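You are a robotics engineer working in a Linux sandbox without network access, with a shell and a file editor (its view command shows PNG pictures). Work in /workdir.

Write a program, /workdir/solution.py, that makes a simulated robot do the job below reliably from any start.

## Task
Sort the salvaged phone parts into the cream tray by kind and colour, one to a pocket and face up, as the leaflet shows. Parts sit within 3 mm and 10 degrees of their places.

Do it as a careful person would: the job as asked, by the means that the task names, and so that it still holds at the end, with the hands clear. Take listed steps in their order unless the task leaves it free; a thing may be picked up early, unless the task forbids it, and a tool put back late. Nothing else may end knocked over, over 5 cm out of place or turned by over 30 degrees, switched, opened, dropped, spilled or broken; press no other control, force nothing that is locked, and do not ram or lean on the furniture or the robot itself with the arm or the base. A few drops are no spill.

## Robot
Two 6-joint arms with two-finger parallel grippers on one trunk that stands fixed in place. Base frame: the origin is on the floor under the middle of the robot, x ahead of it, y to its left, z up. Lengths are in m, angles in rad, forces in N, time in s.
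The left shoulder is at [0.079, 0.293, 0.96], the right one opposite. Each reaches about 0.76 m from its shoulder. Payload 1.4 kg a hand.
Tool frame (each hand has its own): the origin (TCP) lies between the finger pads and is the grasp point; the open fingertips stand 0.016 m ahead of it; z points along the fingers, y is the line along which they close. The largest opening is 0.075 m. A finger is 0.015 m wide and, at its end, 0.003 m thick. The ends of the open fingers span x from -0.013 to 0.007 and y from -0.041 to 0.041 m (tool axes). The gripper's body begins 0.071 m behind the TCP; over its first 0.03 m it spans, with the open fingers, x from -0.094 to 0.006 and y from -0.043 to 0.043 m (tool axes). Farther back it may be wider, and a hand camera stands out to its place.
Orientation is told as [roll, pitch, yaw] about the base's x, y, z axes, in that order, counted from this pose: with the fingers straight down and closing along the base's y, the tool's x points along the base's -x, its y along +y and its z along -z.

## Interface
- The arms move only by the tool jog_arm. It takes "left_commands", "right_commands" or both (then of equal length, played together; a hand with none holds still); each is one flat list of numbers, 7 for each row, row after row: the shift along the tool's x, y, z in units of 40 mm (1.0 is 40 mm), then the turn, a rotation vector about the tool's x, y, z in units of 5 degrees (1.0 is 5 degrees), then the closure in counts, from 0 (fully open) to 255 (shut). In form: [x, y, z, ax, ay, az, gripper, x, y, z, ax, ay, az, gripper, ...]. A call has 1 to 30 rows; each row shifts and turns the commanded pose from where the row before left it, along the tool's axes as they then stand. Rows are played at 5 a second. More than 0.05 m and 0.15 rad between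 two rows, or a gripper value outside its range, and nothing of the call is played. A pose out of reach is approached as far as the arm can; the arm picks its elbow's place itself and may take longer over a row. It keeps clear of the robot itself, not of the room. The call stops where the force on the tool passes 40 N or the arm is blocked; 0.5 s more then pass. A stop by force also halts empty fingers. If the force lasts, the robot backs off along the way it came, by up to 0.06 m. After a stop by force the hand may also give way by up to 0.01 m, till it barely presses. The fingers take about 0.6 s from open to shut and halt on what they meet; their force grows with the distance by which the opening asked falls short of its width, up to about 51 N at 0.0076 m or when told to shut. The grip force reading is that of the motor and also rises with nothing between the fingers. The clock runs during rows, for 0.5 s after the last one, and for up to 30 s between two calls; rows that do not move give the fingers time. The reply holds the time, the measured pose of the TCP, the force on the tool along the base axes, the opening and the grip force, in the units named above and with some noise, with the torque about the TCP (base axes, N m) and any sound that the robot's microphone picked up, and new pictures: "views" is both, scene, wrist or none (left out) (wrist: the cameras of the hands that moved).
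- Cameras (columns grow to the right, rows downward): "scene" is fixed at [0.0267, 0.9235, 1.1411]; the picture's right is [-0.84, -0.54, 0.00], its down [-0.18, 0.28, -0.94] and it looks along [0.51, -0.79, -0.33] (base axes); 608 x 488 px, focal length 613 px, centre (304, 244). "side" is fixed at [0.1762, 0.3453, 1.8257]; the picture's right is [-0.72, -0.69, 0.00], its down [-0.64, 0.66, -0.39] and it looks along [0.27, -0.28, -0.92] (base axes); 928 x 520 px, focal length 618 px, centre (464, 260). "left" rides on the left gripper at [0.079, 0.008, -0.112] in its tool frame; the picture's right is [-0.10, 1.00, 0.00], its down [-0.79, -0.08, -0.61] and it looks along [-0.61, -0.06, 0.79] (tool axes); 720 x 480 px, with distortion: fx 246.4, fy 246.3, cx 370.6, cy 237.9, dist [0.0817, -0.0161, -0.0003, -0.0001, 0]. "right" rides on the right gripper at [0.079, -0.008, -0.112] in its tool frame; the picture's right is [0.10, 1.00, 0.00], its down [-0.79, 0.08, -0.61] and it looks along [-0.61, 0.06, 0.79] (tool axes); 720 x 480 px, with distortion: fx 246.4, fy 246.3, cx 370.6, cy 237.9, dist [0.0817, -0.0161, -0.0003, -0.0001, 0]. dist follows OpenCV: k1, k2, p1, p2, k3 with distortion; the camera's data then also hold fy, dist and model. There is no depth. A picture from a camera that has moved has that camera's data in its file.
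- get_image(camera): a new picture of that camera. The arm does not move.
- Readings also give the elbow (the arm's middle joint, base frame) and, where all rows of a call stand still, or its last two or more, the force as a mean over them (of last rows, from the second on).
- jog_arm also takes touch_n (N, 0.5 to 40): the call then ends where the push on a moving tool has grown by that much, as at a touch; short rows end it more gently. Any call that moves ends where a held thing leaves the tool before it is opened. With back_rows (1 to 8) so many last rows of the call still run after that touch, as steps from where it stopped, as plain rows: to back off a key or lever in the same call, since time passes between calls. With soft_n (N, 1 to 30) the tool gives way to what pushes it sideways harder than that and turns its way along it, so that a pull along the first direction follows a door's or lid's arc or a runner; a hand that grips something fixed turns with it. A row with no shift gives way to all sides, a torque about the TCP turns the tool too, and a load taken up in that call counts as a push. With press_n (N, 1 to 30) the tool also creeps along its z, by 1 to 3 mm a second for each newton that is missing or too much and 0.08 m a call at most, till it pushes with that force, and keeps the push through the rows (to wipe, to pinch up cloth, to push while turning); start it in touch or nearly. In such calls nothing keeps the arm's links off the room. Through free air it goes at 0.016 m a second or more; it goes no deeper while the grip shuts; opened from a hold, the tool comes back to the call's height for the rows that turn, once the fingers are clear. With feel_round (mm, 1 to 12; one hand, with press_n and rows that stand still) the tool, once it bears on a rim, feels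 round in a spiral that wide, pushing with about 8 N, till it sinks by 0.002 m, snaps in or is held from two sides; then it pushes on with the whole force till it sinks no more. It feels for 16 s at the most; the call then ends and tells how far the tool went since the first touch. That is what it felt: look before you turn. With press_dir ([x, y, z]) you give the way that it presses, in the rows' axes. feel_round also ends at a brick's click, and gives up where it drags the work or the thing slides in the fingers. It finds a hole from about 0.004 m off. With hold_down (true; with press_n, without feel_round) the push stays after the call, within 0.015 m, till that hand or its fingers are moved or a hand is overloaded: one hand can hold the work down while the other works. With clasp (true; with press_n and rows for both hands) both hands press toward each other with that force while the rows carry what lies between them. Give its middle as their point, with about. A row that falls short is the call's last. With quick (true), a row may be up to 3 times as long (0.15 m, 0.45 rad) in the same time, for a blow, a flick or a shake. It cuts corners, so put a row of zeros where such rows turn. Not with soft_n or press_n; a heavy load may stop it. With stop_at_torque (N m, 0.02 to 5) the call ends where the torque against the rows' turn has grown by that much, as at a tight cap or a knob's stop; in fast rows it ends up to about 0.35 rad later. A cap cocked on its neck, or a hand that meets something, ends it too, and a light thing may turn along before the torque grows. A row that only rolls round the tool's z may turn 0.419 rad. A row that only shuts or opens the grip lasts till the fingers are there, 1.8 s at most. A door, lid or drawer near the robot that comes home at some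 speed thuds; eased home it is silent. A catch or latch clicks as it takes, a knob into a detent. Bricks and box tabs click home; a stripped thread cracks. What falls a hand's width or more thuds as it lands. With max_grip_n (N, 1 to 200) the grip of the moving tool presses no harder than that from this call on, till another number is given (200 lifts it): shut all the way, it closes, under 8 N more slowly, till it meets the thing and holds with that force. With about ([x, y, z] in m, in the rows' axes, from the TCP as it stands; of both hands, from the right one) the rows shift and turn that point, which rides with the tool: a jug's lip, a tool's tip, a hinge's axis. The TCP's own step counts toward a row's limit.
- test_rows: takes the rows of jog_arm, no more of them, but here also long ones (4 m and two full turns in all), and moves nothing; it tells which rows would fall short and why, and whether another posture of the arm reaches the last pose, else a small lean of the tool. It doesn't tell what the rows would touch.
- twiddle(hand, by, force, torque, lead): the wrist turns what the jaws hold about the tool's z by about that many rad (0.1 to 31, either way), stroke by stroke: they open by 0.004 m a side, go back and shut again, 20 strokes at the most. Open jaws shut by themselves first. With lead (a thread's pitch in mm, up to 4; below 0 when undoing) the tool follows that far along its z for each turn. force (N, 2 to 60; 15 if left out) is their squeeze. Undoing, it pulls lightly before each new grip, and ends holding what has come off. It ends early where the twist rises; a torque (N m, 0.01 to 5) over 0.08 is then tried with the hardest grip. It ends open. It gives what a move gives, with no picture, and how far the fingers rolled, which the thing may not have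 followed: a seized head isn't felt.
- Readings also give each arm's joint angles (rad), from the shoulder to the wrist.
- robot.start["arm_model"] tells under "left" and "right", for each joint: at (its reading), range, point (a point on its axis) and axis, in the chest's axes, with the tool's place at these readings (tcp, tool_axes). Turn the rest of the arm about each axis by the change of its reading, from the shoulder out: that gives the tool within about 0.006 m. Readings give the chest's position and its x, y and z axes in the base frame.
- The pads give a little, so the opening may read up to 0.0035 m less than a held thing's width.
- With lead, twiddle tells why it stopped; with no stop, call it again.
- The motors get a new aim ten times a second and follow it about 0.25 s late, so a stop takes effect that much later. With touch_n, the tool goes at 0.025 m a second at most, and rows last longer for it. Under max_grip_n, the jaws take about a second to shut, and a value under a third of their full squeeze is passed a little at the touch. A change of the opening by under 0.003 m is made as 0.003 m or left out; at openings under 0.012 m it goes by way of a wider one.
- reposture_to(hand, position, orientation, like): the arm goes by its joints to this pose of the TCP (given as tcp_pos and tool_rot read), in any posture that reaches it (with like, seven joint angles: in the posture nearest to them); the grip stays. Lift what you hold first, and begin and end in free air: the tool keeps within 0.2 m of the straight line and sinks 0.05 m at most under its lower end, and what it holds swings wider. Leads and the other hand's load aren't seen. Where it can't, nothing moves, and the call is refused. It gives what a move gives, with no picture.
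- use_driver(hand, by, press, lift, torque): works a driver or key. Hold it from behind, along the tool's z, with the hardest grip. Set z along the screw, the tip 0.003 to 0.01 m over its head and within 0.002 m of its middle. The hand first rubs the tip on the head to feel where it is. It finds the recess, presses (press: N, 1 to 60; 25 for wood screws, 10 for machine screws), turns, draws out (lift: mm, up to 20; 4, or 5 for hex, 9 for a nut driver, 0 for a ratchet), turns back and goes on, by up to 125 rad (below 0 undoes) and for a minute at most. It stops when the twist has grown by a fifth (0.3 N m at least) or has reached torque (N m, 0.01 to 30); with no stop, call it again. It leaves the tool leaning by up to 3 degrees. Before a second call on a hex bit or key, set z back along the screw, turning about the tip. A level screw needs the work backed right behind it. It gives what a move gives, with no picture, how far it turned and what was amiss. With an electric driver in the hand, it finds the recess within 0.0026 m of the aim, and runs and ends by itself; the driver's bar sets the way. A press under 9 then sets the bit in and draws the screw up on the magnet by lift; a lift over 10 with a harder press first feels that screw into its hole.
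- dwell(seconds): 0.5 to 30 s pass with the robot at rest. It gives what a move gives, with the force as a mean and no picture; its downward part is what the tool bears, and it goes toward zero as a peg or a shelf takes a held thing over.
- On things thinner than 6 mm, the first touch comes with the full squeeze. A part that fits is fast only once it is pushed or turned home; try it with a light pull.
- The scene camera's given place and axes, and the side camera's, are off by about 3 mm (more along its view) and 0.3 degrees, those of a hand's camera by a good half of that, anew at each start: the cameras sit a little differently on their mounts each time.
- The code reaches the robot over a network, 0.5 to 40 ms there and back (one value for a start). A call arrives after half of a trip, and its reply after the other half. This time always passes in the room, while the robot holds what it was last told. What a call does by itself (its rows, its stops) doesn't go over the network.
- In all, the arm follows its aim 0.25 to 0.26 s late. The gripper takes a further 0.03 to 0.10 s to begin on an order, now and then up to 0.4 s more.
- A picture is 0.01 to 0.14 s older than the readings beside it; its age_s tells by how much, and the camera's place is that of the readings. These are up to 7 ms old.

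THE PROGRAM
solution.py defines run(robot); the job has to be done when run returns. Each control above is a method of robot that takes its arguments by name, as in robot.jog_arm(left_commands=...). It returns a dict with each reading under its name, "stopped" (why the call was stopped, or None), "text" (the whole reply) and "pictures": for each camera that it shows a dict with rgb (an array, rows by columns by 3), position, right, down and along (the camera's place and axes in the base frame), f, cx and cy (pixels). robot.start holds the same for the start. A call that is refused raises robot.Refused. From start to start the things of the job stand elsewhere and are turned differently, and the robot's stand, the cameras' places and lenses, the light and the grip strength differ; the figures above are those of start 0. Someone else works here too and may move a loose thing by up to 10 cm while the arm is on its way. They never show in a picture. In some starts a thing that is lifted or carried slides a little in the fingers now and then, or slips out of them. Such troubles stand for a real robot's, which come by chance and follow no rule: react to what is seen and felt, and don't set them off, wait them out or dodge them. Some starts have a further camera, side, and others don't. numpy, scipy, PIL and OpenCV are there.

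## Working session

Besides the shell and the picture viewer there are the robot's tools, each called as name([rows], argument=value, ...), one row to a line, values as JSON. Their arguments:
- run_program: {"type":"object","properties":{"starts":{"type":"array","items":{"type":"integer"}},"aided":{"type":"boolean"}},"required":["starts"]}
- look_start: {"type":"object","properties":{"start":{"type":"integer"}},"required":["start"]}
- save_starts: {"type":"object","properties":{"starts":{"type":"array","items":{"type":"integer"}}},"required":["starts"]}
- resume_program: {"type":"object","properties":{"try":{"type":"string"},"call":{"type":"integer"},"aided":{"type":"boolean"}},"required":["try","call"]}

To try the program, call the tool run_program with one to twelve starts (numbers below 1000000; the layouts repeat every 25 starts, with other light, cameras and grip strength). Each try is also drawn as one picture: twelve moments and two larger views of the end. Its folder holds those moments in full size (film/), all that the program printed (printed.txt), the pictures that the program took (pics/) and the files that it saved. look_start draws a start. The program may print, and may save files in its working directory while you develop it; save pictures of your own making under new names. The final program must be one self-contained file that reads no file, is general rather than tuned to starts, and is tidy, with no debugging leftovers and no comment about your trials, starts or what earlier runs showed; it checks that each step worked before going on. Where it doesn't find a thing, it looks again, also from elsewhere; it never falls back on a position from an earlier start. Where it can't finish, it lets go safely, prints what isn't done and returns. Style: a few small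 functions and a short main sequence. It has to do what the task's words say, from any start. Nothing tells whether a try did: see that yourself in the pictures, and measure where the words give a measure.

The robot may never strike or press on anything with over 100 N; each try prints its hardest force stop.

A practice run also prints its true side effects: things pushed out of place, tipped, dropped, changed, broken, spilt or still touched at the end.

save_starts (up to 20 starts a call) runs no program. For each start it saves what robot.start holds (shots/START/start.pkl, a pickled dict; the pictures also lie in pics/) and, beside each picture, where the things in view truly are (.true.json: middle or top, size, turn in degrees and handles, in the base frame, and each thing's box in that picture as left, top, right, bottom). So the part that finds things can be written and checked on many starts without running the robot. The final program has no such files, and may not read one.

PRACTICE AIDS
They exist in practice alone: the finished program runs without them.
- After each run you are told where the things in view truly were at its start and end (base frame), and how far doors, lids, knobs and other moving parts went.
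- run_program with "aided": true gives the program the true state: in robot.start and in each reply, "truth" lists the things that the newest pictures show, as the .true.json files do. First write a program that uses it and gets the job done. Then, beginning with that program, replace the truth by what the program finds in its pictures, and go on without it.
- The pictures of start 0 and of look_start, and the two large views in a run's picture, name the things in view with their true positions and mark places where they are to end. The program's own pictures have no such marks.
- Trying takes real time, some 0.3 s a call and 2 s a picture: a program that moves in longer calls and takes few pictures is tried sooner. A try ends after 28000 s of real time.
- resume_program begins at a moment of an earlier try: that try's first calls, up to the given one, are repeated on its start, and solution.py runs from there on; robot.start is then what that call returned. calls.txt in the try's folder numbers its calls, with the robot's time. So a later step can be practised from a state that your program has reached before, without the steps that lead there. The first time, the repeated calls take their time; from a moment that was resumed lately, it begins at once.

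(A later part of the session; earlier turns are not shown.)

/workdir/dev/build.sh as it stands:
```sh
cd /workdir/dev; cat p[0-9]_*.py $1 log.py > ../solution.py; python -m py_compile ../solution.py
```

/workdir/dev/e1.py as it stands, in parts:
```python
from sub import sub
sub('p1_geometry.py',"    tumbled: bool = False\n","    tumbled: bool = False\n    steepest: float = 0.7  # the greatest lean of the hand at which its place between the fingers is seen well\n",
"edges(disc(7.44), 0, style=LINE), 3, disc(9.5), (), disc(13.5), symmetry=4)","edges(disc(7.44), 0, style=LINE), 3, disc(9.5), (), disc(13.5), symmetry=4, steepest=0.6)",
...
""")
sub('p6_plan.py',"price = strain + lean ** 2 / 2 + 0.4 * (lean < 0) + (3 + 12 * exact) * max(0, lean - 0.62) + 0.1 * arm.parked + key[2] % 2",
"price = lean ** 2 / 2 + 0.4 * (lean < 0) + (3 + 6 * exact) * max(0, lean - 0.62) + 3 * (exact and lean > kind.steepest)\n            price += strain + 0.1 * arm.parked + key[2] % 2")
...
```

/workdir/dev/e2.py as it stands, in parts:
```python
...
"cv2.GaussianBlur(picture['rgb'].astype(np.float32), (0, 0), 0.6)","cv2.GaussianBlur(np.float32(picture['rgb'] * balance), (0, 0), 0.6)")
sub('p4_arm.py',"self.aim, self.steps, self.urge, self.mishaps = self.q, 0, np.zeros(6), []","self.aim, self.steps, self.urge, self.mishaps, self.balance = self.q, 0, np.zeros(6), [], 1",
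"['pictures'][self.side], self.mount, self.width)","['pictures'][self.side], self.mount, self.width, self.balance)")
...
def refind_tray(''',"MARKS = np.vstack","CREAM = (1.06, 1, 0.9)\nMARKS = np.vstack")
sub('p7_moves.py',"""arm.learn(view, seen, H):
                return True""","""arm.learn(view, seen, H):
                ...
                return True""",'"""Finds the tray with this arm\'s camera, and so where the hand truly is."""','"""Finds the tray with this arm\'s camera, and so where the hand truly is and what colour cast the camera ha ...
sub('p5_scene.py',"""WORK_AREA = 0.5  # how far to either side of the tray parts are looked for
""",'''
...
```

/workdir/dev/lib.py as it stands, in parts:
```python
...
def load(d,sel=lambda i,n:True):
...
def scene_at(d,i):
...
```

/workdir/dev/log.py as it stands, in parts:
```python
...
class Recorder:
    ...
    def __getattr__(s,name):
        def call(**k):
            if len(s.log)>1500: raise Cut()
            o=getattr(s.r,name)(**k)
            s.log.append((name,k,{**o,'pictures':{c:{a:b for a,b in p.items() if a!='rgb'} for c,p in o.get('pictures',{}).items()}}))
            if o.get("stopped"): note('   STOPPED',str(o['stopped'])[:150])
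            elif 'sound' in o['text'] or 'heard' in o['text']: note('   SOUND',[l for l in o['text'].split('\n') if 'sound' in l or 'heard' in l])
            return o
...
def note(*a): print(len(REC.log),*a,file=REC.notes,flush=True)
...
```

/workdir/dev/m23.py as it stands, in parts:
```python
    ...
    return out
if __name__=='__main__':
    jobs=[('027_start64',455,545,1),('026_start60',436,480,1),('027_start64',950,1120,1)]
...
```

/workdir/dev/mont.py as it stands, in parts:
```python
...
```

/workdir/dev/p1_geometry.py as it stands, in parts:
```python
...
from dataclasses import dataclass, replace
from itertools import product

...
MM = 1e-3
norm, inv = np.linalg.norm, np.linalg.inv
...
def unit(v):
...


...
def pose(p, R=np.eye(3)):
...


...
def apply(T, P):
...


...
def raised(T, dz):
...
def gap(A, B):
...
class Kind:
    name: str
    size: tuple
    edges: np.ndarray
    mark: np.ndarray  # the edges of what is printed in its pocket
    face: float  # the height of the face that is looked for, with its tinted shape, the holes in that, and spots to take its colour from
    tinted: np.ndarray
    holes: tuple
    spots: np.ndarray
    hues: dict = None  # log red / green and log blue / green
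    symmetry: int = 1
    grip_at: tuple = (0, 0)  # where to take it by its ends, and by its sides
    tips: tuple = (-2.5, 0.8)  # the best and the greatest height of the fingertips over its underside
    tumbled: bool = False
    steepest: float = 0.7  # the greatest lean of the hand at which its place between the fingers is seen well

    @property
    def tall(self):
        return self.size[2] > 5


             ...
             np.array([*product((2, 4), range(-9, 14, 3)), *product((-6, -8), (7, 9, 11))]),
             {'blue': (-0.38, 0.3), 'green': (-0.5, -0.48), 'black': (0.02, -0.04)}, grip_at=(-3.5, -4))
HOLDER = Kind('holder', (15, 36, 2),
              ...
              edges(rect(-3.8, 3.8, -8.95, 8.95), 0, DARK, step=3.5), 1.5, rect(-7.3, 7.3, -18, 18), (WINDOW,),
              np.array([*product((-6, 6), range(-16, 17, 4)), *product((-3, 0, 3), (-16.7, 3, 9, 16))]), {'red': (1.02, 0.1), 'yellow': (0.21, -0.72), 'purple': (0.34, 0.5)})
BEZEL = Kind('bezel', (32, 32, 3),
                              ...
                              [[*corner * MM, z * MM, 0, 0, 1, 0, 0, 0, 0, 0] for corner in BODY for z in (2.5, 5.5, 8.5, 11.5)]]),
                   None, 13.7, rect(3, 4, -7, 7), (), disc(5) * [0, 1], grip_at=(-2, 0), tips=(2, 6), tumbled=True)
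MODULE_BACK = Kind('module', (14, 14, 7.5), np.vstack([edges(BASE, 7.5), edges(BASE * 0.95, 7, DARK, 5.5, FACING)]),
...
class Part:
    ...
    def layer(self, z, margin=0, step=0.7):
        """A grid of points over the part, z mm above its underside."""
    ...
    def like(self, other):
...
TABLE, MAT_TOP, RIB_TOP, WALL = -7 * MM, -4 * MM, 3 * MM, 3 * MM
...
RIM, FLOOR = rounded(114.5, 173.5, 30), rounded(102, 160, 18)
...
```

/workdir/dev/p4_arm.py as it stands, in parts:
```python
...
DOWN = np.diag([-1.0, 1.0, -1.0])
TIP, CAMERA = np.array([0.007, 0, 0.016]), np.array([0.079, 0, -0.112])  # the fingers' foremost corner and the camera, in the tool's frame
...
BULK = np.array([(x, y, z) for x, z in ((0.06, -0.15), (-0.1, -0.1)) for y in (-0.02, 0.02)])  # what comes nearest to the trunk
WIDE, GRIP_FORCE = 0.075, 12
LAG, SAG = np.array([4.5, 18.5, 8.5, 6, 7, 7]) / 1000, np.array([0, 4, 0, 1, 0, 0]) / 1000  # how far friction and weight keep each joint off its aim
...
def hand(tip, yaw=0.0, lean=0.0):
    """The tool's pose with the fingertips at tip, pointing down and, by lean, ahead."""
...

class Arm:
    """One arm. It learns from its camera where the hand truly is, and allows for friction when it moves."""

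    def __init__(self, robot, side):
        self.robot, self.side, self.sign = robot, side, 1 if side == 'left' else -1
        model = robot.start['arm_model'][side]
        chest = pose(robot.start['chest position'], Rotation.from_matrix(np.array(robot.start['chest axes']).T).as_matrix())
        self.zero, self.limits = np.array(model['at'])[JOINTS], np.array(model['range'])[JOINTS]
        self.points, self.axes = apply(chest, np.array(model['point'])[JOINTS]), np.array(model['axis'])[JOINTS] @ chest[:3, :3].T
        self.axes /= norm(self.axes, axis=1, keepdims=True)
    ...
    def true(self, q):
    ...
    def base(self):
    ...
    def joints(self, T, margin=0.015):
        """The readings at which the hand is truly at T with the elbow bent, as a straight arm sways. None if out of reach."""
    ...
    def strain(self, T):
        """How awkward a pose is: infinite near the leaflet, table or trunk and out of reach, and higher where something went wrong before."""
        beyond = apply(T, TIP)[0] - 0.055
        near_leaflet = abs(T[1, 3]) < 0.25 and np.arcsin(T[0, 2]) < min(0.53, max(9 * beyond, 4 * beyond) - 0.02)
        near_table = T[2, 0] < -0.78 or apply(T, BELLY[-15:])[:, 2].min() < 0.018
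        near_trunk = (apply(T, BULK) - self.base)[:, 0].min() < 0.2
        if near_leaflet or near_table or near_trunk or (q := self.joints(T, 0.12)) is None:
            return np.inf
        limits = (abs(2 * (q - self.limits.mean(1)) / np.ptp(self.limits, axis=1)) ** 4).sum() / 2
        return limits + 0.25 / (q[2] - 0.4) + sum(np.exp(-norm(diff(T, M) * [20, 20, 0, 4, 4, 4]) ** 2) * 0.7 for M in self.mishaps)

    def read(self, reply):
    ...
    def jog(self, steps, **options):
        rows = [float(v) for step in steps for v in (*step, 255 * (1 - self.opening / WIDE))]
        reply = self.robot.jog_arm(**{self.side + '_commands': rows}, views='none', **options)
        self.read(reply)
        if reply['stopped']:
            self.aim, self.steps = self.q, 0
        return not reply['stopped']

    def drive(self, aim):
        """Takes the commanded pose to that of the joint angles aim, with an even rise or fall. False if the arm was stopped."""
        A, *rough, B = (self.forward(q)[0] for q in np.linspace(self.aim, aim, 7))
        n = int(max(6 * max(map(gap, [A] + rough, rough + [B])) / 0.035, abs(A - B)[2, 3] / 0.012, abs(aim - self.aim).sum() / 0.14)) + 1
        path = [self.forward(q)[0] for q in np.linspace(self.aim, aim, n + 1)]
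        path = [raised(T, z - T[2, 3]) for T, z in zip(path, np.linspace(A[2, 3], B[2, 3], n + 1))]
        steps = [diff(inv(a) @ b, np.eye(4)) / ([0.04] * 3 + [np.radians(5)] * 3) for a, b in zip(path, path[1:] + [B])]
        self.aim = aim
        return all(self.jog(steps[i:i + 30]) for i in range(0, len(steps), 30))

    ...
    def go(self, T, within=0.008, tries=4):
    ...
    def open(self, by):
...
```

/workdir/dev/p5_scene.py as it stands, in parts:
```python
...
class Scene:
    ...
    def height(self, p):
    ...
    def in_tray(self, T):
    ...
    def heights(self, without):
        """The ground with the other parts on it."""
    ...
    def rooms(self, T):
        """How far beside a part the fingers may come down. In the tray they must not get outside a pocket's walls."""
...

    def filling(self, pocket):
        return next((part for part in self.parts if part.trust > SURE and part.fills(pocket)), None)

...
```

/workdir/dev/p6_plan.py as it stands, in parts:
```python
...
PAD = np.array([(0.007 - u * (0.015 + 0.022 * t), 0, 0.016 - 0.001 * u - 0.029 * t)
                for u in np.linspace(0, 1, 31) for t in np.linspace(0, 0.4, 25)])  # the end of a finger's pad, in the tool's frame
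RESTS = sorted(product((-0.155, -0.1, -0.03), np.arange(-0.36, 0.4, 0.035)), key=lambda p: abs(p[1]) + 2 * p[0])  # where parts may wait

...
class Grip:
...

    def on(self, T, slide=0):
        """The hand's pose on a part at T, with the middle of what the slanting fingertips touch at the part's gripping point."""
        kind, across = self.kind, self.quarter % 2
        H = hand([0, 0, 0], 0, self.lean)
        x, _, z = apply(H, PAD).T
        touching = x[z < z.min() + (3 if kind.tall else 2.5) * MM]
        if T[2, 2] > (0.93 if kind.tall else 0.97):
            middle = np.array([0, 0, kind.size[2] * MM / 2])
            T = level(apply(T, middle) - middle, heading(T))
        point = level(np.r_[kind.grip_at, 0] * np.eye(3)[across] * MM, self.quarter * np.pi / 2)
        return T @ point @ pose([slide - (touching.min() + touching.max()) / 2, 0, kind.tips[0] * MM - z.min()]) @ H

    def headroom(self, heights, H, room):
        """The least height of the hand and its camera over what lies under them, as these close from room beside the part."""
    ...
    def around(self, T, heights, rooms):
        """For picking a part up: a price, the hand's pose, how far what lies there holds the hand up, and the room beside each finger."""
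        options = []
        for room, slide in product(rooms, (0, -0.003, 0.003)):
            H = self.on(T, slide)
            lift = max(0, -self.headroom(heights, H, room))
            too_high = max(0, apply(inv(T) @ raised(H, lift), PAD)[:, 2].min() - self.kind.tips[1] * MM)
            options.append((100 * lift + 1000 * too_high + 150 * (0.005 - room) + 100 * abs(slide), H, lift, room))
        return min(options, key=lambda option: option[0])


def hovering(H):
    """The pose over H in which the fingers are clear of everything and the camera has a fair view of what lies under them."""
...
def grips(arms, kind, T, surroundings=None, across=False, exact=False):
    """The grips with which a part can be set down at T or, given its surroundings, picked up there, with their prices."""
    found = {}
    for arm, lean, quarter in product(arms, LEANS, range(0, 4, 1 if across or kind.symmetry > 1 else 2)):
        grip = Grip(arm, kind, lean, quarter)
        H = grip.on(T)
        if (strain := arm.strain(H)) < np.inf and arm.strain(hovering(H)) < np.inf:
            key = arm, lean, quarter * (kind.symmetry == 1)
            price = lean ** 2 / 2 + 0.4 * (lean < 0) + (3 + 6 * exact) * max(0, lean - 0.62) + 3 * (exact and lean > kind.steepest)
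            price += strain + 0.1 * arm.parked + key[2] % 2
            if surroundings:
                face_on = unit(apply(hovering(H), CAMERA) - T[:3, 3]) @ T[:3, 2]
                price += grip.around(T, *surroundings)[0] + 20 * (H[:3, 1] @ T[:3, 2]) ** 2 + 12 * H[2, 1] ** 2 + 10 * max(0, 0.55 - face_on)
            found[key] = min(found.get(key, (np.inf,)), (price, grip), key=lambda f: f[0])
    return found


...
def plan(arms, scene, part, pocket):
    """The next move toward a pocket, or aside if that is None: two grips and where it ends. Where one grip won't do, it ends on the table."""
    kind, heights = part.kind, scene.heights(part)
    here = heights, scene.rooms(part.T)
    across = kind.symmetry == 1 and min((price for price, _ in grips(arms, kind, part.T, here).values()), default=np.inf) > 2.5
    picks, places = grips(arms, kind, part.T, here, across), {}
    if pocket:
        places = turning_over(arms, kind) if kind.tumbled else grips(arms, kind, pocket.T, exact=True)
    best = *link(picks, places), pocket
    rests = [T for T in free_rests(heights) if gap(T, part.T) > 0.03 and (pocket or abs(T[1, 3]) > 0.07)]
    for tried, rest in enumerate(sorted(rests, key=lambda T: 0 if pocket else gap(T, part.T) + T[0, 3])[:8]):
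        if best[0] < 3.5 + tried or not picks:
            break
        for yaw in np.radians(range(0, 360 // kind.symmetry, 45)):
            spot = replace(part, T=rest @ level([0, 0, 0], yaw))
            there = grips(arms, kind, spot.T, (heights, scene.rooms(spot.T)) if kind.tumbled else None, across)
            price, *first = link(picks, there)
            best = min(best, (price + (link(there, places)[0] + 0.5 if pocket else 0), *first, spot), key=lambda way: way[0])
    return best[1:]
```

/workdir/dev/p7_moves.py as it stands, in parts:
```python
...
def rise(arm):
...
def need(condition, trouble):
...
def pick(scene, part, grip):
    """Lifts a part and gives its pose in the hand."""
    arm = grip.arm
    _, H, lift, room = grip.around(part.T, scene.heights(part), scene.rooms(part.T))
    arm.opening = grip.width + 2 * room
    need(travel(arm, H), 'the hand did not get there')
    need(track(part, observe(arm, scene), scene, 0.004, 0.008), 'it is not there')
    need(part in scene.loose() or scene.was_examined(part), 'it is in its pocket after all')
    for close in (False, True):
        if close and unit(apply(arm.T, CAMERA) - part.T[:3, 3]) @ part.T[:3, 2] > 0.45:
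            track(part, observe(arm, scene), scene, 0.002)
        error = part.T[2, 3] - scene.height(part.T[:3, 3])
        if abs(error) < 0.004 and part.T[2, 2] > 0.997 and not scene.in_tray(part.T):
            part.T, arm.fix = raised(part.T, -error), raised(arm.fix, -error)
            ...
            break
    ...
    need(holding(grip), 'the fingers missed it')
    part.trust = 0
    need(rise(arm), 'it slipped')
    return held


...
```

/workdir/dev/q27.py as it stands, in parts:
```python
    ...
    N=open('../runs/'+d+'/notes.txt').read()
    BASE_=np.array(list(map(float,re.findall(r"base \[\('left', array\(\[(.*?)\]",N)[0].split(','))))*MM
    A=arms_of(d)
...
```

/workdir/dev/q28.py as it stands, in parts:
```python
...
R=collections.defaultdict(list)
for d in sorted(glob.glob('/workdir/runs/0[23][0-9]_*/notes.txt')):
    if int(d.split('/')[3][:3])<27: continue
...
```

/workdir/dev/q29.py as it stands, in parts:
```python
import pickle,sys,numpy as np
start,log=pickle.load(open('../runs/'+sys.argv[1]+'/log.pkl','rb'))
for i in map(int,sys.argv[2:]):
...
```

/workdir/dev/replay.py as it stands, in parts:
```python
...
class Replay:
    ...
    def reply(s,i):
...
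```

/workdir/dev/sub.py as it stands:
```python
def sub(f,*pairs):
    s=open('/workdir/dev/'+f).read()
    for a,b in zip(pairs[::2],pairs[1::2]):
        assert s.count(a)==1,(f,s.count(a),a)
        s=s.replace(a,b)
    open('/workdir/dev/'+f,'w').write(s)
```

```bash
cd /workdir/dev; cat > q30.py <<'E'
from lib import *
import re
rows=[]
for d in sorted(glob.glob('/workdir/runs/03[0-9]_*/log.pkl')):
    start,log=pickle.load(open(d,'rb'))
    for i,(n,k,o) in enumerate(log):
        if n=='jog_arm':
            s='left' if 'left_commands' in k else 'right'
            T=pose(o[s+'_tcp_pos'],Rotation.from_euler('xyz',o[s+'_tool_rot']).as_matrix()@DOWN)
            B=apply(T,BULK);c=B[:,0].min()
            if c<0.215: rows.append((c,B[B[:,0].argmin()],'meet' in o['text'],'leant' in o['text'],d.split('/')[3],i,s,np.degrees(o[s+'_tool_rot']),re.findall(r'z of: (\[.*?\])',o['text'])))
rows.sort(key=lambda r:r[0]);seen=set()
for r in rows:
    key=(r[4],r[5]//25,r[2])
    if key not in seen and (len(seen)<40 or r[2]): seen.add(key);print(r[1]*1e3,*r[2:])
print(len(rows))
E
python q30.py
```

```text
[184.6 -33.6 878.1] True False 035_start91 273 left [  2.8 -24.1  37.7] ['[0.0, -0.349]']
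[184.9 -33.9 878.5] False False 035_start91 274 left [  2.7 -24.1  37.8] ['[0.0, -0.349]']
[185.4 -34.5 882.7] True False 035_start91 277 left [  2.8 -24.   37.9] ['[0.0, -0.349]']
[185.6 -34.9 881.2] False False 035_start91 275 left [  2.  -24.2  38.2] ['[0.0, -0.349]']
[189.1  27.7 907.1] True False 035_start91 185 left [  9.6 -15.7   6.3] ['[3.316, -0.873]']
[189.6  27.3 907.7] False False 035_start91 183 left [  9.7 -15.6   6.4] ['[3.316, -0.873]']
[197.1  55.9 852. ] False False 035_start87 226 left [   0.2   -6.8 -138.4] ['[0.349, -3.84]']
[197.6  54.9 850.3] False False 035_start87 224 left [  -0.2   -6.8 -138.3] ['[0.349, -3.84]']
[197.9  16.9 881.5] False False 030_start89 68 left [ -0.3 -25.7   2. ] ['[3.142, -1.047]']
[198.9  33.3 955.7] False False 035_start98 1373 right [-0.6  0.7 34.1] ['[1.571, -1.571]']
[199.1 -13.1 890.4] False False 034_start91 162 left [  3.2 -24.7  31.3] ['[3.665, -0.524]']
[ 199.4 -173.2  893.2] False False 034_start90 500 left [  1.1 -19.8 -17. ] ['[0.524, -1.222]']
[ 200.1 -137.2  955.5] False False 035_start98 1385 right [-0.2  0.6 34.1] ['[1.92, -1.396]']
[ 200.2 -294.3  955.1] False False 035_start98 457 right [-0.7  0.9 34. ] ['[2.618, -1.396]']
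[200.3 318.3 886.4] False False 035_start87 262 left [  1.2  -6.  -48.9] ['[1.396, -0.349]']
[200.5  17.9 846.4] False False 030_start89 75 left [ -0.6 -26.3   1.4] ['[3.142, -1.047]']
[200.9 332.  883.9] False False 034_start92 405 left [ -4.  -26.    4.4] ['[2.094, -2.094]']
[ 200.9 -294.5  954.8] False False 035_start98 623 right [-0.7  0.9 33.9] ['[2.618, -1.396]']
[ 201.3 -136.2  955.6] False False 035_start98 215 right [-0.3  0.7 34. ] ['[1.92, -1.396]']
[201.4  38.1 858.8] False False 030_start79 64 right [  1.3 -23.1  -0.6] ['[1.047, -3.142]']
[ 202.1 -294.2  953.4] False False 035_start98 781 right [-0.8  0.8 34.1] ['[2.618, -1.396]']
[202.2  56.4 855.3] False False 031_start77 77 left [ -2.9 -22.3   3.8] ['[2.967, -1.222]']
[202.5 -65.3 844.6] False False 030_start85 317 right [ -6.4 -23.8   7.8] ['[1.396, -2.793]']
[202.8  63.8 883.1] False False 031_start84 95 right [ -3.4 -25.4   5.4] ['[1.047, -2.967]']
[202.9   6.3 954.3] False False 035_start94 29 right [ 4.7 -3.2 -0.8] ['[1.047, -2.443]']
[ 203.  -168.9  880.1] False False 035_start87 569 left [  2.7 -26.9 -17.7] ['[2.967, -1.222]']
[203.   66.8 849.2] False False 031_start77 64 right [ -3.  -25.    1.8] ['[1.047, -3.142]']
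[203.2  24.2 893.4] False False 035_start91 596 left [ -0.5 -24.9  -1.8] ['[2.967, -1.222]']
[203.2  -5.4 835.2] False False 030_start79 153 left [  2.5 -30.7  42.2] ['[3.84, -0.349]']
[203.4  56.6 839. ] False False 031_start84 134 left [ -0.2 -35.4 -43.7] ['[2.269, -1.92]']
[203.5 -79.2 904.5] False False 035_start94 315 left [   1.5  -18.9 -134.2] ['[0.698, -3.491]']
[203.7 449.4 950.4] False False 035_start87 17 left [ 1.7  1.4 -3.4] ['[1.396, -2.793]']
[203.8 -26.7 887.9] False False 034_start92 427 left [ -3.1 -24.1   4.3] ['[3.142, -1.047]']
[204.  486.6 947.3] False False 035_start94 151 left [-1.9 -2.2 36.2] ['[1.92, -2.269]']
[204.2 -28.8 855.3] False False 031_start83 430 right [ -1.6 -25.2   2.3] ['[1.222, -2.967]']
[204.4  33.5 956.1] False False 035_start98 767 right [-0.2  1.8 33.7] ['[1.571, -1.396]']
[204.4  32.1 954.2] False False 035_start98 443 right [-0.3  1.4 34. ] ['[1.571, -1.396]']
[204.4 125.7 954.6] False False 035_start98 3 left [-2.6 -1.1 -0.7] ['[2.094, -1.571]']
[204.6  -2.4 877. ] False False 030_start79 148 left [  1.6 -29.9  42.5] ['[3.84, -0.349]']
[204.8 -32.7 845.3] False False 035_start91 300 left [ -2.5 -28.3  43.1] ['[3.84, -0.349]']
[215.  -45.4 776.7] True False 032_start82 135 left [  -9.3   57.7 -159.2] ['[0.0, -3.491]']
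519
```

```bash
cd /workdir/dev; mkdir -p bak/v12b; cp p*.py bak/v12b/; python - <<'E'
from sub import sub
sub('p4_arm.py',
"""        if reply['stopped']:
            self.aim, self.steps = self.q, 0
        return not reply['stopped']
""","""        if halted := reply['stopped'] or 'out of reach' in reply['text']:
            self.aim, self.steps = self.q, 0
        return not halted
""",
'''        """Takes the commanded pose to that of the joint angles aim, with an even rise or fall. False if the arm was stopped."""''',
'''        """Takes the commanded pose to that of the joint angles aim, with an even rise or fall and clear of the trunk. False if the arm was halted."""''',
"""        path = [raised(T, z - T[2, 3]) for T, z in zip(path, np.linspace(A[2, 3], B[2, 3], n + 1))]
""","""        least = min(TRUNK + 0.005, hindmost(A), hindmost(B))
        path = [pose([max(0, least - hindmost(T)), 0, z - T[2, 3]]) @ T for T, z in zip(path, np.linspace(A[2, 3], B[2, 3], n + 1))]
""",
"near_trunk = (apply(T, BULK) - self.base)[:, 0].min() < 0.2\n","near_trunk = hindmost(T) - self.base[0] < TRUNK\n",
"WIDE, GRIP_FORCE = 0.075, 12","TRUNK, WIDE, GRIP_FORCE = 0.2, 0.075, 12",
"""class Arm:
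""",'''def hindmost(T):
    return apply(T, BULK)[:, 0].min()


class Arm:
''')
sub('p1_geometry.py',
"    tips: tuple = (-2.5, 0.8)","    flats: tuple = (7, 7)  # half the length of the faces there\n    tips: tuple = (-2.5, 0.8)",
"grip_at=(-3.5, -4))","grip_at=(-3.5, -4), flats=(5, 7))",
"'purple': (0.34, 0.5)})","'purple': (0.34, 0.5)}, flats=(7, 18))",
"grip_at=(-2, 0), tips","grip_at=(-2, 0), flats=(3, 7), tips")
sub('p6_plan.py',
"RESTS = sorted(","SLIDES = np.array(sorted(range(-18, 19, 3), key=abs)) * MM  # how far off the gripping point a part may be taken\nRESTS = sorted(",
'''    def on(self, T, slide=0):
        """The hand's pose on a part at T, with the middle of what the slanting fingertips touch at the part's gripping point."""
        kind, across = self.kind, self.quarter % 2
        H = hand([0, 0, 0], 0, self.lean)
        x, _, z = apply(H, PAD).T
        touching = x[z < z.min() + (3 if kind.tall else 2.5) * MM]
''','''    @cached_property
    def footing(self):
        """The hand's pose with the middle of what the slanting fingertips touch at the origin, and half the length of that."""
        H = hand([0, 0, 0], 0, self.lean)
        x, _, z = apply(H, PAD).T
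        touching = x[z < z.min() + (3 if self.kind.tall else 2.5) * MM]
        return pose([-(touching.min() + touching.max()) / 2, 0, -z.min()]) @ H, np.ptp(touching) / 2

    def on(self, T, slide=0):
        """The hand's pose on a part at T."""
        kind, across = self.kind, self.quarter % 2
''',
"return T @ point @ pose([slide - (touching.min() + touching.max()) / 2, 0, kind.tips[0] * MM - z.min()]) @ H",
"return T @ point @ pose([slide, 0, kind.tips[0] * MM]) @ self.footing[0]",
'''        options = []
        for room, slide in product(rooms, (0, -0.003, 0.003)):
            H = self.on(T, slide)
            lift = max(0, -self.headroom(heights, H, room))
            too_high = max(0, apply(inv(T) @ raised(H, lift), PAD)[:, 2].min() - self.kind.tips[1] * MM)
            options.append((100 * lift + 1000 * too_high + 150 * (0.005 - room) + 100 * abs(slide), H, lift, room))
        return min(options, key=lambda option: option[0])
''','''        best, farthest = (np.inf,), max(0.004, self.kind.flats[self.quarter % 2] * MM + self.footing[1] - 0.004)
        for slide, room in product(SLIDES[abs(SLIDES) < farthest], rooms):
            price = 150 * (0.005 - room) + 100 * abs(slide) + (abs(slide) > 0.004)
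            if price < best[0]:
                H = self.on(T, slide)
                lift = max(0, -self.headroom(heights, H, room))
                too_high = max(0, apply(inv(T) @ raised(H, lift), PAD)[:, 2].min() - self.kind.tips[1] * MM)
                price += 100 * lift + 1000 * too_high + 3 * (too_high > 0.0007)
                best = min(best, (price, H, lift, room), key=lambda option: option[0])
        return best
''',
"""            if surroundings:
""","""            if surroundings:
""")
sub('p1_geometry.py',"from itertools import product","from functools import cached_property\nfrom itertools import product")
sub('p5_scene.py',
"    def filling(self, pocket):",'''    def way_out(self, part):
        """The shift that gets a part on the table out from under the tray's overhanging rim, or None if it isn't there."""
        if part.T[2, 3] < TABLE + 0.003 and self.height(apply(part.T, part.layer(0, 1))).max() > 0.009:
            p = (inv(self.tray) @ part.T)[:2, 3]
            return self.tray[:3, :2] @ unit(np.sign(p) * np.maximum(abs(p) - (RIM.max(0) - 30) * MM, 0)) * 0.012

    def filling(self, pocket):''')
sub('p7_moves.py',
"""    part.trust = 0
    need(rise(arm), 'it slipped')
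""","""    part.trust, shift = 0, scene.way_out(part)
    need((shift is None or arm.go(pose(shift + [0, 0, 0.002]) @ arm.T)) and rise(arm), 'it slipped')
""")
E
cat > q31.py <<'E'
from lib import *
import re
def arms_of(d):
    N=open('../runs/'+d+'/notes.txt').read()
    b=np.array(list(map(float,re.findall(r"base \[\('left', array\(\[(.*?)\]",N)[0].split(','))))*MM
    r=Replay(d);A=[Arm(r,s) for s in ('left','right')]
    for a in A: a.errors[13:]=b
    return A,N
def replan(d,calls=None):
    A,N=arms_of(d)
    for l in [l for l in N.split('\n') if ' PLAN ' in l]:
        c=int(l.split()[0])
        if calls and c not in calls or 'to [' not in l: continue
        p=np.array(list(map(float,l.split('[')[1].split(']')[0].split())))*MM;g=np.array(list(map(float,l.split('to [')[1].split(']')[0].split())))*MM
        S=scene_at(d,c);part=min(S.parts,key=lambda q:norm(q.T[:2,3]-p[:2])+(1-q.trust)*1e-4);k=min(S.pockets,key=lambda q:norm(q.T[:2,3]-g[:2]))
        if norm(k.T[:2,3]-g[:2])>.005: k=next((k for k in S.pockets if k.like(part) and not S.filling(k)),None)
        if part.T[2,2]<=.95: k=None
        t=time.time();a,b,e=plan(A,S,part,k);t=time.time()-t
        pr,H,lift,room=a.around(part.T,S.heights(part),S.rooms(part.T))
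        yield re.sub(' +',' ',l)[:125],(a.arm.side,round(np.degrees(a.lean)),a.quarter,'price',round(pr,2),'slide',round(norm((H-a.on(part.T))[:3,3])*1e3),'room',room,'lift',round(lift*1e3,1),'to',e.T[:2,3]*1e3,S.way_out(part),round(t,1))
if __name__=='__main__':
    for l,o in replan(sys.argv[1],list(map(int,sys.argv[2:]))): print(l,'\n     ->',*o)
E
python q31.py 035_start99 515 558 592 625 641 696 762 1067 1331; python q31.py 035_start91 84
```

```text
515 PLAN holder_back [ -73. 40.6 0. 7.6 8.2 1766.4] 1 ('right', 50, 0, 0) to [ -76.6 -128.9 8.1] s 1.9 
     -> right 50 0 price 1.07 slide 3 room 0.002 lift 3.2 to [ -76.6 -128.9] None 0.8
558 PLAN holder_back [ -73.6 40.7 0.2 2.1 10.6 1772.2] 1 ('right', 50, 0, 0) to [ -76.6 -128.9 8.1] s 0.7 
     -> right 50 0 price 1.06 slide 3 room 0.002 lift 3.1 to [ -76.6 -128.9] None 0.8
592 PLAN holder_back [ -73.6 40.7 0.1 2.7 8.8 1769.8] 1 ('right', 50, 0, 0) to [ -76.6 -128.9 8.1] s 10.3 
     -> right 50 0 price 1.07 slide 3 room 0.002 lift 3.2 to [ -76.6 -128.9] None 0.7
625 PLAN holder_back [ -74. 40.8 0.1 1.5 12.2 1773.2] 1 ('left', 22, 2, 2) to [-155. -10. 1570.8] s 18.9 
     -> right 50 0 price 1.07 slide 3 room 0.002 lift 3.2 to [ -76.6 -128.9] None 0.5
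641 PLAN holder_back [-159.3 -9.2 -6.5 -9.6 14.8 1564.2] 0.73 ('right', 50, 0, 0) to [ -76.6 -128.9 8.1] s 2.1 
     -> right 50 0 price 0.27 slide 0 room 0.005 lift 2.7 to [ -76.6 -128.9] None 0.7
696 PLAN holder_back [-123.8 -109.7 -6.9 -0.9 -6.7 445.6] 1 ('right', 50, 0, 0) to [ -76.6 -128.9 8.1] s 68.3 
     -> right -12 1 price 3.83 slide 18 room 0.003 lift 3.6 to [-155. -115.] [-0. -0.  0.] 40.4
762 PLAN holder_back [-124. -109.8 -7.2 1.2 -6.4 444.8] 1 ('right', 50, 0, 0) to [ -76.6 -128.9 8.1] s 59.4 
     -> right -12 1 price 4.13 slide 18 room 0.003 lift 3.9 to [-155. -115.] [-0. -0.  0.] 45.8
1067 PLAN holder_back [-125.2 -110.1 -7.2 3. -6.1 444. ] 1 ('right', 50, 0, 0) to [ -76.6 -128.9 8.1] s 37.8 
     -> left -12 2 price 3.29 slide 9 room 0.003 lift 3.9 to [-155.   60.] [-0. -0.  0.] 29.4
1331 PLAN holder_back [-123.3 -111.9 -7.1 -0.2 -7.1 438.8] 1 ('left', 50, 0, 0) to [ -72.2 -127.9 21.7] s 36.0 
     -> left 0 2 price 2.16 slide 6 room 0.003 lift 2.6 to [-155.   25.] [-0. -0.  0.] 18.5
84 PLAN blue board [ -143.4 -2. -7.1 3.3 0.1 -1568.8] 0.59 ('left', 0, 1, 1) to [-155. -45. -785.4] s 4.0 
     -> left 8 1 price 0.28 slide 0 room 0.005 lift 2.8 to [-155.  -45.] None 5.1
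```

```bash
cd /workdir/dev; cat flip.py; python - <<'E'
from sub import sub
sub('p6_plan.py',
"""    for tried, rest in enumerate(sorted(rests, key=lambda T: 0 if pocket else gap(T, part.T) + T[0, 3])[:8]):
        if best[0] < 3.5 + tried or not picks:
""","""    fair = max(3.5, 3 + min((price for price, _ in picks.values()), default=np.inf))
    for tried, rest in enumerate(sorted(rests, key=lambda T: 0 if pocket else gap(T, part.T) + T[0, 3])[:8]):
        if best[0] <= fair + tried:
""")
sub('p4_arm.py',"** 2) * 0.7 for M","** 2) for M")
E
python q31.py 035_start99 696 762 1067 1331;  python q31.py 035_start93 | cut -c1-140
```

```text
def mess(arms, scene, part, pocket):
    note('MESS', part)
    part.kind = replace(part.kind, tumbled=True)
    for _ in range(3):
        if part in scene.parts: carry(arms, scene, part, pocket)
    note('MESSED')


def run(robot):
    scene, arms = Scene(), [Arm(robot, side) for side in ('left', 'right')]
    for arm in arms:
        take_turn(arms, arm); calibrate(arm); survey(arm, scene)
    scene.surveys += 1
    k = int(abs(robot.start['left_tcp_pos'][0]) * 1e4) % 3
    for pocket in [scene.pockets[i] for i in (2 * k, 6 + 2 * k, 12, 16)]:
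        part = min((p for p in scene.loose() if p.like(pocket) and p.trust > SURE), key=lambda p: abs(p.T[0, 3] - .0) + 10 * bool(scene.in_the_way(p, pocket)))
        others = [p for p in scene.loose() if p.like(pocket) and p is not part and p.trust > SURE]
        mess(arms, scene, part, pocket)
        for _ in range(7):
            if scene.filling(pocket): break
            new = [p for p in scene.loose() if p.like(pocket) and p.trust > SURE and all(gap(p.T, o.T) > .01 for o in others)]
            if not new: note('FAILED lost'); break
            carry(arms, scene, new[0], pocket)
        note('RESULT', pocket, bool(scene.filling(pocket)))
    check_tray(arms, scene)
    for arm in arms: park(arm)
696 PLAN holder_back [-123.8 -109.7 -6.9 -0.9 -6.7 445.6] 1 ('right', 50, 0, 0) to [ -76.6 -128.9 8.1] s 68.3 
     -> right -12 1 price 3.83 slide 18 room 0.003 lift 3.6 to [-155.  -10.] [-0. -0.  0.] 12.6
762 PLAN holder_back [-124. -109.8 -7.2 1.2 -6.4 444.8] 1 ('right', 50, 0, 0) to [ -76.6 -128.9 8.1] s 59.4 
     -> right -12 1 price 4.13 slide 18 room 0.003 lift 3.9 to [-155.  -10.] [-0. -0.  0.] 12.6
1067 PLAN holder_back [-125.2 -110.1 -7.2 3. -6.1 444. ] 1 ('right', 50, 0, 0) to [ -76.6 -128.9 8.1] s 37.8 
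     -> left -12 2 price 3.29 slide 9 room 0.003 lift 3.9 to [-155.  -10.] [-0. -0.  0.] 7.0
1331 PLAN holder_back [-123.3 -111.9 -7.1 -0.2 -7.1 438.8] 1 ('left', 50, 0, 0) to [ -72.2 -127.9 21.7] s 36.0 
     -> left 0 2 price 2.16 slide 6 room 0.003 lift 2.6 to [-155.  -10.] [-0. -0.  0.] 6.9
51 PLAN blue board [ 142.2 -389.6 3.1 -8.4 -1.8 2842.7] 0.47 ('right', 22, 2, 2) to [ -155. -10. -1570.8] s 11.9 
     -> right 22 2 price 0.0 slide 0 room 0.005 lift 0.0 to [-155.  -10.] None 2.2
67 PLAN blue board [ -154.5 -9.4 -6.4 2.3 2.2 -1589.2] 0.67 ('left', 16, 0, 0) to [ 86.9 100.3 0. ] s 1.1 
     -> left 16 0 price 0.22 slide 0 room 0.005 lift 2.2 to [ 86.9 100.3] None 0.8
86 PLAN blue board [ 206.9 -396.6 3.1 3.7 -7.4 -401.6] 0.5 ('right', 50, 0, 0) to [ 47.8 100.3 0. ] s 20.2 
     -> right 50 0 price 0.0 slide 0 room 0.005 lift 0.0 to [ 47.8 100.3] None 8.3
104 PLAN green board [ 104.7 352.1 3.2 17.7 -4.1 -2940.9] 0.43 ('left', 22, 2, 2) to [-155. -10. 1570.8] s 5.6 
     -> left 22 2 price 0.0 slide 0 room 0.005 lift 0.0 to [-155.  -10.] None 2.3
121 PLAN green board [-158.4 -9.8 -7.1 -2.7 2.8 1588.3] 0.6 ('right', 32, 0, 0) to [86.9 0. 0. ] s 2.6 
     -> right 32 0 price 0.31 slide 0 room 0.005 lift 3.1 to [86.9  0. ] None 0.8
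154 PLAN green board [ 39.9 351.1 3.2 6.3 -8.6 -2952.9] 0.44 ('left', 16, 2, 2) to [-155. -10. 1570.8] s 4.7 
     -> left 8 2 price 0.0 slide 0 room 0.005 lift 0.0 to [-155.  -10.] None 2.2
171 PLAN green board [-155.5 -8.3 -6.6 2.1 4.6 1552.8] 0.6 ('right', 27, 0, 0) to [47.8 0. 0. ] s 1.0 
     -> right 32 0 price 0.27 slide 0 room 0.005 lift 2.7 to [47.8  0. ] None 0.8
191 PLAN black board [ 44.6 259.9 3. 3.7 -3.5 107.1] 0.74 ('left', 32, 0, 0) to [ 86.9 -100.3 0. ] s 0.8 
     -> left 32 0 price 0.0 slide 0 room 0.005 lift 0.0 to [  86.9 -100.3] None 0.8
219 PLAN black board [ -83.6 351.3 3.3 9. 1.6 -104.3] 0.61 ('left', 27, 0, 0) to [ 47.8 -100.3 0. ] s 2.2 
     -> left 27 0 price 0.0 slide 0 room 0.005 lift 0.0 to [  47.8 -100.3] None 0.8
239 PLAN red holder [ 89.5 -290.5 3.6 -8. -8.2 -139.4] 0.71 ('right', 16, 0, 0) to [ -7.3 -65.2 0. ] s 3.9 
     -> right 22 0 price 0.0 slide 0 room 0.005 lift 0.0 to [ -7.3 -65.2] None 0.9
264 PLAN module [ 152.4 -305.1 3. -4.7 -3.2 1024.6] 0.65 ('right', 22, 3, 1) to [-155. -290. 0.] s 4.7 
     -> right 27 3 price 0.02 slide 0 room 0.005 lift 0.2 to [-155.  -10.] None 1.8
289 PLAN red holder [ 154.6 -300.4 2.6 6.2 3.1 3056.8] 0.68 ('right', 22, 2, 2) to [-155. -10. -785.4] s 8.2 
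     -> right 27 2 price 0.0 slide 0 room 0.005 lift 0.0 to [-155.  -10.] None 2.2
305 PLAN red holder [-157.1 -10.3 -6.6 2.5 17.3 -805.5] 0.73 ('right', 0, 0, 0) to [ -7.3 -124.4 0. ] s 1.7 
     -> right 8 0 price 0.22 slide 0 room 0.005 lift 2.2 to [  -7.3 -124.4] None 0.5
325 PLAN yellow holder [ 81.2 -384.3 3. -14.1 5. 2988.6] 0.7 ('right', 16, 2, 2) to [ -155. -10. -1570.8] s 3.9 
     -> right 16 2 price 0.0 slide 0 room 0.005 lift 0.0 to [-155.  -10.] None 2.3
342 PLAN yellow holder [ -154.3 -11.2 -6.9 17.5 13.7 -1576.5] 0.72 ('left', 8, 0, 0) to [-42.5 -65.2 0. ] s 1.4 
     -> left 8 0 price 0.25 slide 0 room 0.005 lift 2.5 to [-42.5 -65.2] None 0.9
366 PLAN yellow holder [-142.1 351.5 3.1 -17.2 -5.3 -361.9] 0.67 ('left', 8, 0, 0) to [ -42.5 -124.4 0. ] s 0.8 
     -> left 8 0 price 0.0 slide 0 room 0.005 lift 0.0 to [ -42.5 -124.4] None 0.6
394 PLAN purple holder [ 100.8 259.9 3. -6.8 0. 2889.6] 0.55 ('left', 16, 2, 2) to [-155. -10. 1570.8] s 6.9 
     -> left 16 2 price 0.0 slide 0 room 0.005 lift 0.0 to [-155.  -10.] None 2.4
413 PLAN purple holder [-155.7 -8.3 -6.7 -16.6 16. 1573.8] 0.72 ('right', 8, 0, 0) to [-77.5 -65.2 0. ] s 6.2 
     -> right 16 0 price 0.25 slide 0 room 0.005 lift 2.5 to [-77.5 -65.2] None 0.9
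431 PLAN purple holder [ 220.5 -304.4 2.9 -8.2 -0.8 -300.3] 0.63 ('right', 32, 0, 0) to [ -77.5 -124.4 0. ] s 4.2 
     -> right 36 0 price 0.0 slide 0 room 0.005 lift 0.0 to [ -77.5 -124.4] None 1.0
452 PLAN bezel [-82.1 259.4 3. 30.3 0.1 233.9] 0.81 ('left', 8, 0, 0) to [-17.4 43.1 0. ] s 4.4 
     -> left 8 0 price 0.0 slide 0 room 0.005 lift 0.0 to [-17.4  43.1] None 1.2
475 PLAN bezel [ -28.3 -279. 2.9 3.2 2.9 1138.1] 0.81 ('right', 16, 3, 1) to [-17.4 -3. 0. ] s 5.1 
     -> right 22 3 price 0.0 slide 0 room 0.005 lift 0.0 to [-17.4  -3. ] None 1.2
500 PLAN bezel [ 28.5 -284.5 2.9 2.8 4.9 -316.1] 0.86 ('right', 22, 0, 1) to [-68.5 43.1 0. ] s 2.2 
     -> right 22 0 price 0.0 slide 0 room 0.005 lift 0.0 to [-68.5  43.1] None 1.1
520 PLAN bezel [ -42.2 -370.1 2.7 10.5 -1.8 117.5] 0.79 ('right', 16, 0, 1) to [-68.5 -3. 0. ] s 4.6 
     -> right 16 0 price 0.0 slide 0 room 0.005 lift 0.0 to [-68.5  -3. ] None 1.2
543 PLAN module [ 80.2 197.1 -6.9 1.6 -6. 564.1] 0.78 ('left', 16, 0, 0) to [-17.4 135.5 0. ] s 2.5 
     -> left 16 0 price 0.0 slide 0 room 0.005 lift 0.0 to [-17.4 135.5] None 0.8
564 PLAN module [-114.6 325.2 -3.9 0.9 -2.1 -44.4] 0.62 ('left', 8, 0, 0) to [-17.4 97.3 0. ] s 1.9 
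     -> left 8 0 price 0.0 slide 0 room 0.005 lift 0.0 to [-17.4  97.3] None 0.8
584 PLAN module [-127.7 433.2 -6.9 -0.1 -0.4 1220.2] 0.7 ('left', 8, 0, 0) to [-68.5 135.5 0. ] s 3.6 
     -> left 8 0 price 0.0 slide 0 room 0.005 lift 0.0 to [-68.5 135.5] None 1.1
611 PLAN module [-155.8 -288.6 -6.8 -9.5 1.7 3134. ] 0.62 ('left', 27, 1, 0) to [-68.5 97.3 0. ] s 3.6 
     -> left 27 1 price 0.0 slide 0 room 0.005 lift 0.0 to [-68.5  97.3] None 1.0
631 PLAN module [ -63.1 96.3 3. 193.4 -265.2 -1568.1] 0.56 ('left', 8, 1, 0) to [-68.5 97.3 0. ] s 2.5 
     -> left 8 1 price 0.45 slide 0 room 0.002 lift 0.0 to [-68.5  97.3] None 1.1
```

```bash
cd /workdir/dev; cat > drop.py <<'E'


_place, DICE, DONE = place, None, set()


def place(scene, part, grip, held, goal):
    global DICE
    arm = grip.arm
    DICE = DICE or np.random.default_rng(int(abs(arm.robot.start['left_tcp_pos'][0]) * 1e4))
    if goal in scene.pockets and goal not in DONE and not scene.in_tray(part.T):
        DONE.add(goal)
        end = hovering(grip.on(goal.T))
        if DICE.random() < 0.6 and arm.joints(end) is not None:
            Ts = [arm.true(q)[0] for q in np.linspace(arm.q, arm.joints(end), 80)]
            Ts = [raised(T, z - T[2, 3]) for T, z in zip(Ts, np.linspace(arm.T[2, 3], end[2, 3], 80))]
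            Ts = [T for T in Ts if (abs(apply(T, TIP)[:2]) < [0.135, 0.195]).all()]
            arm.go(Ts[int(DICE.random() ** 1.6 * len(Ts))])
            arm.open(0.007)
            arm.opening = 0
            note('DROP', part, apply(arm.T, TIP) * 1e3)
            need(False, 'dropped')
    _place(scene, part, grip, held, goal)
E
sed -i 's/>1500: raise Cut/>2200: raise Cut/' log.py; sh build.sh drop.py
```

```text
(no output)
```

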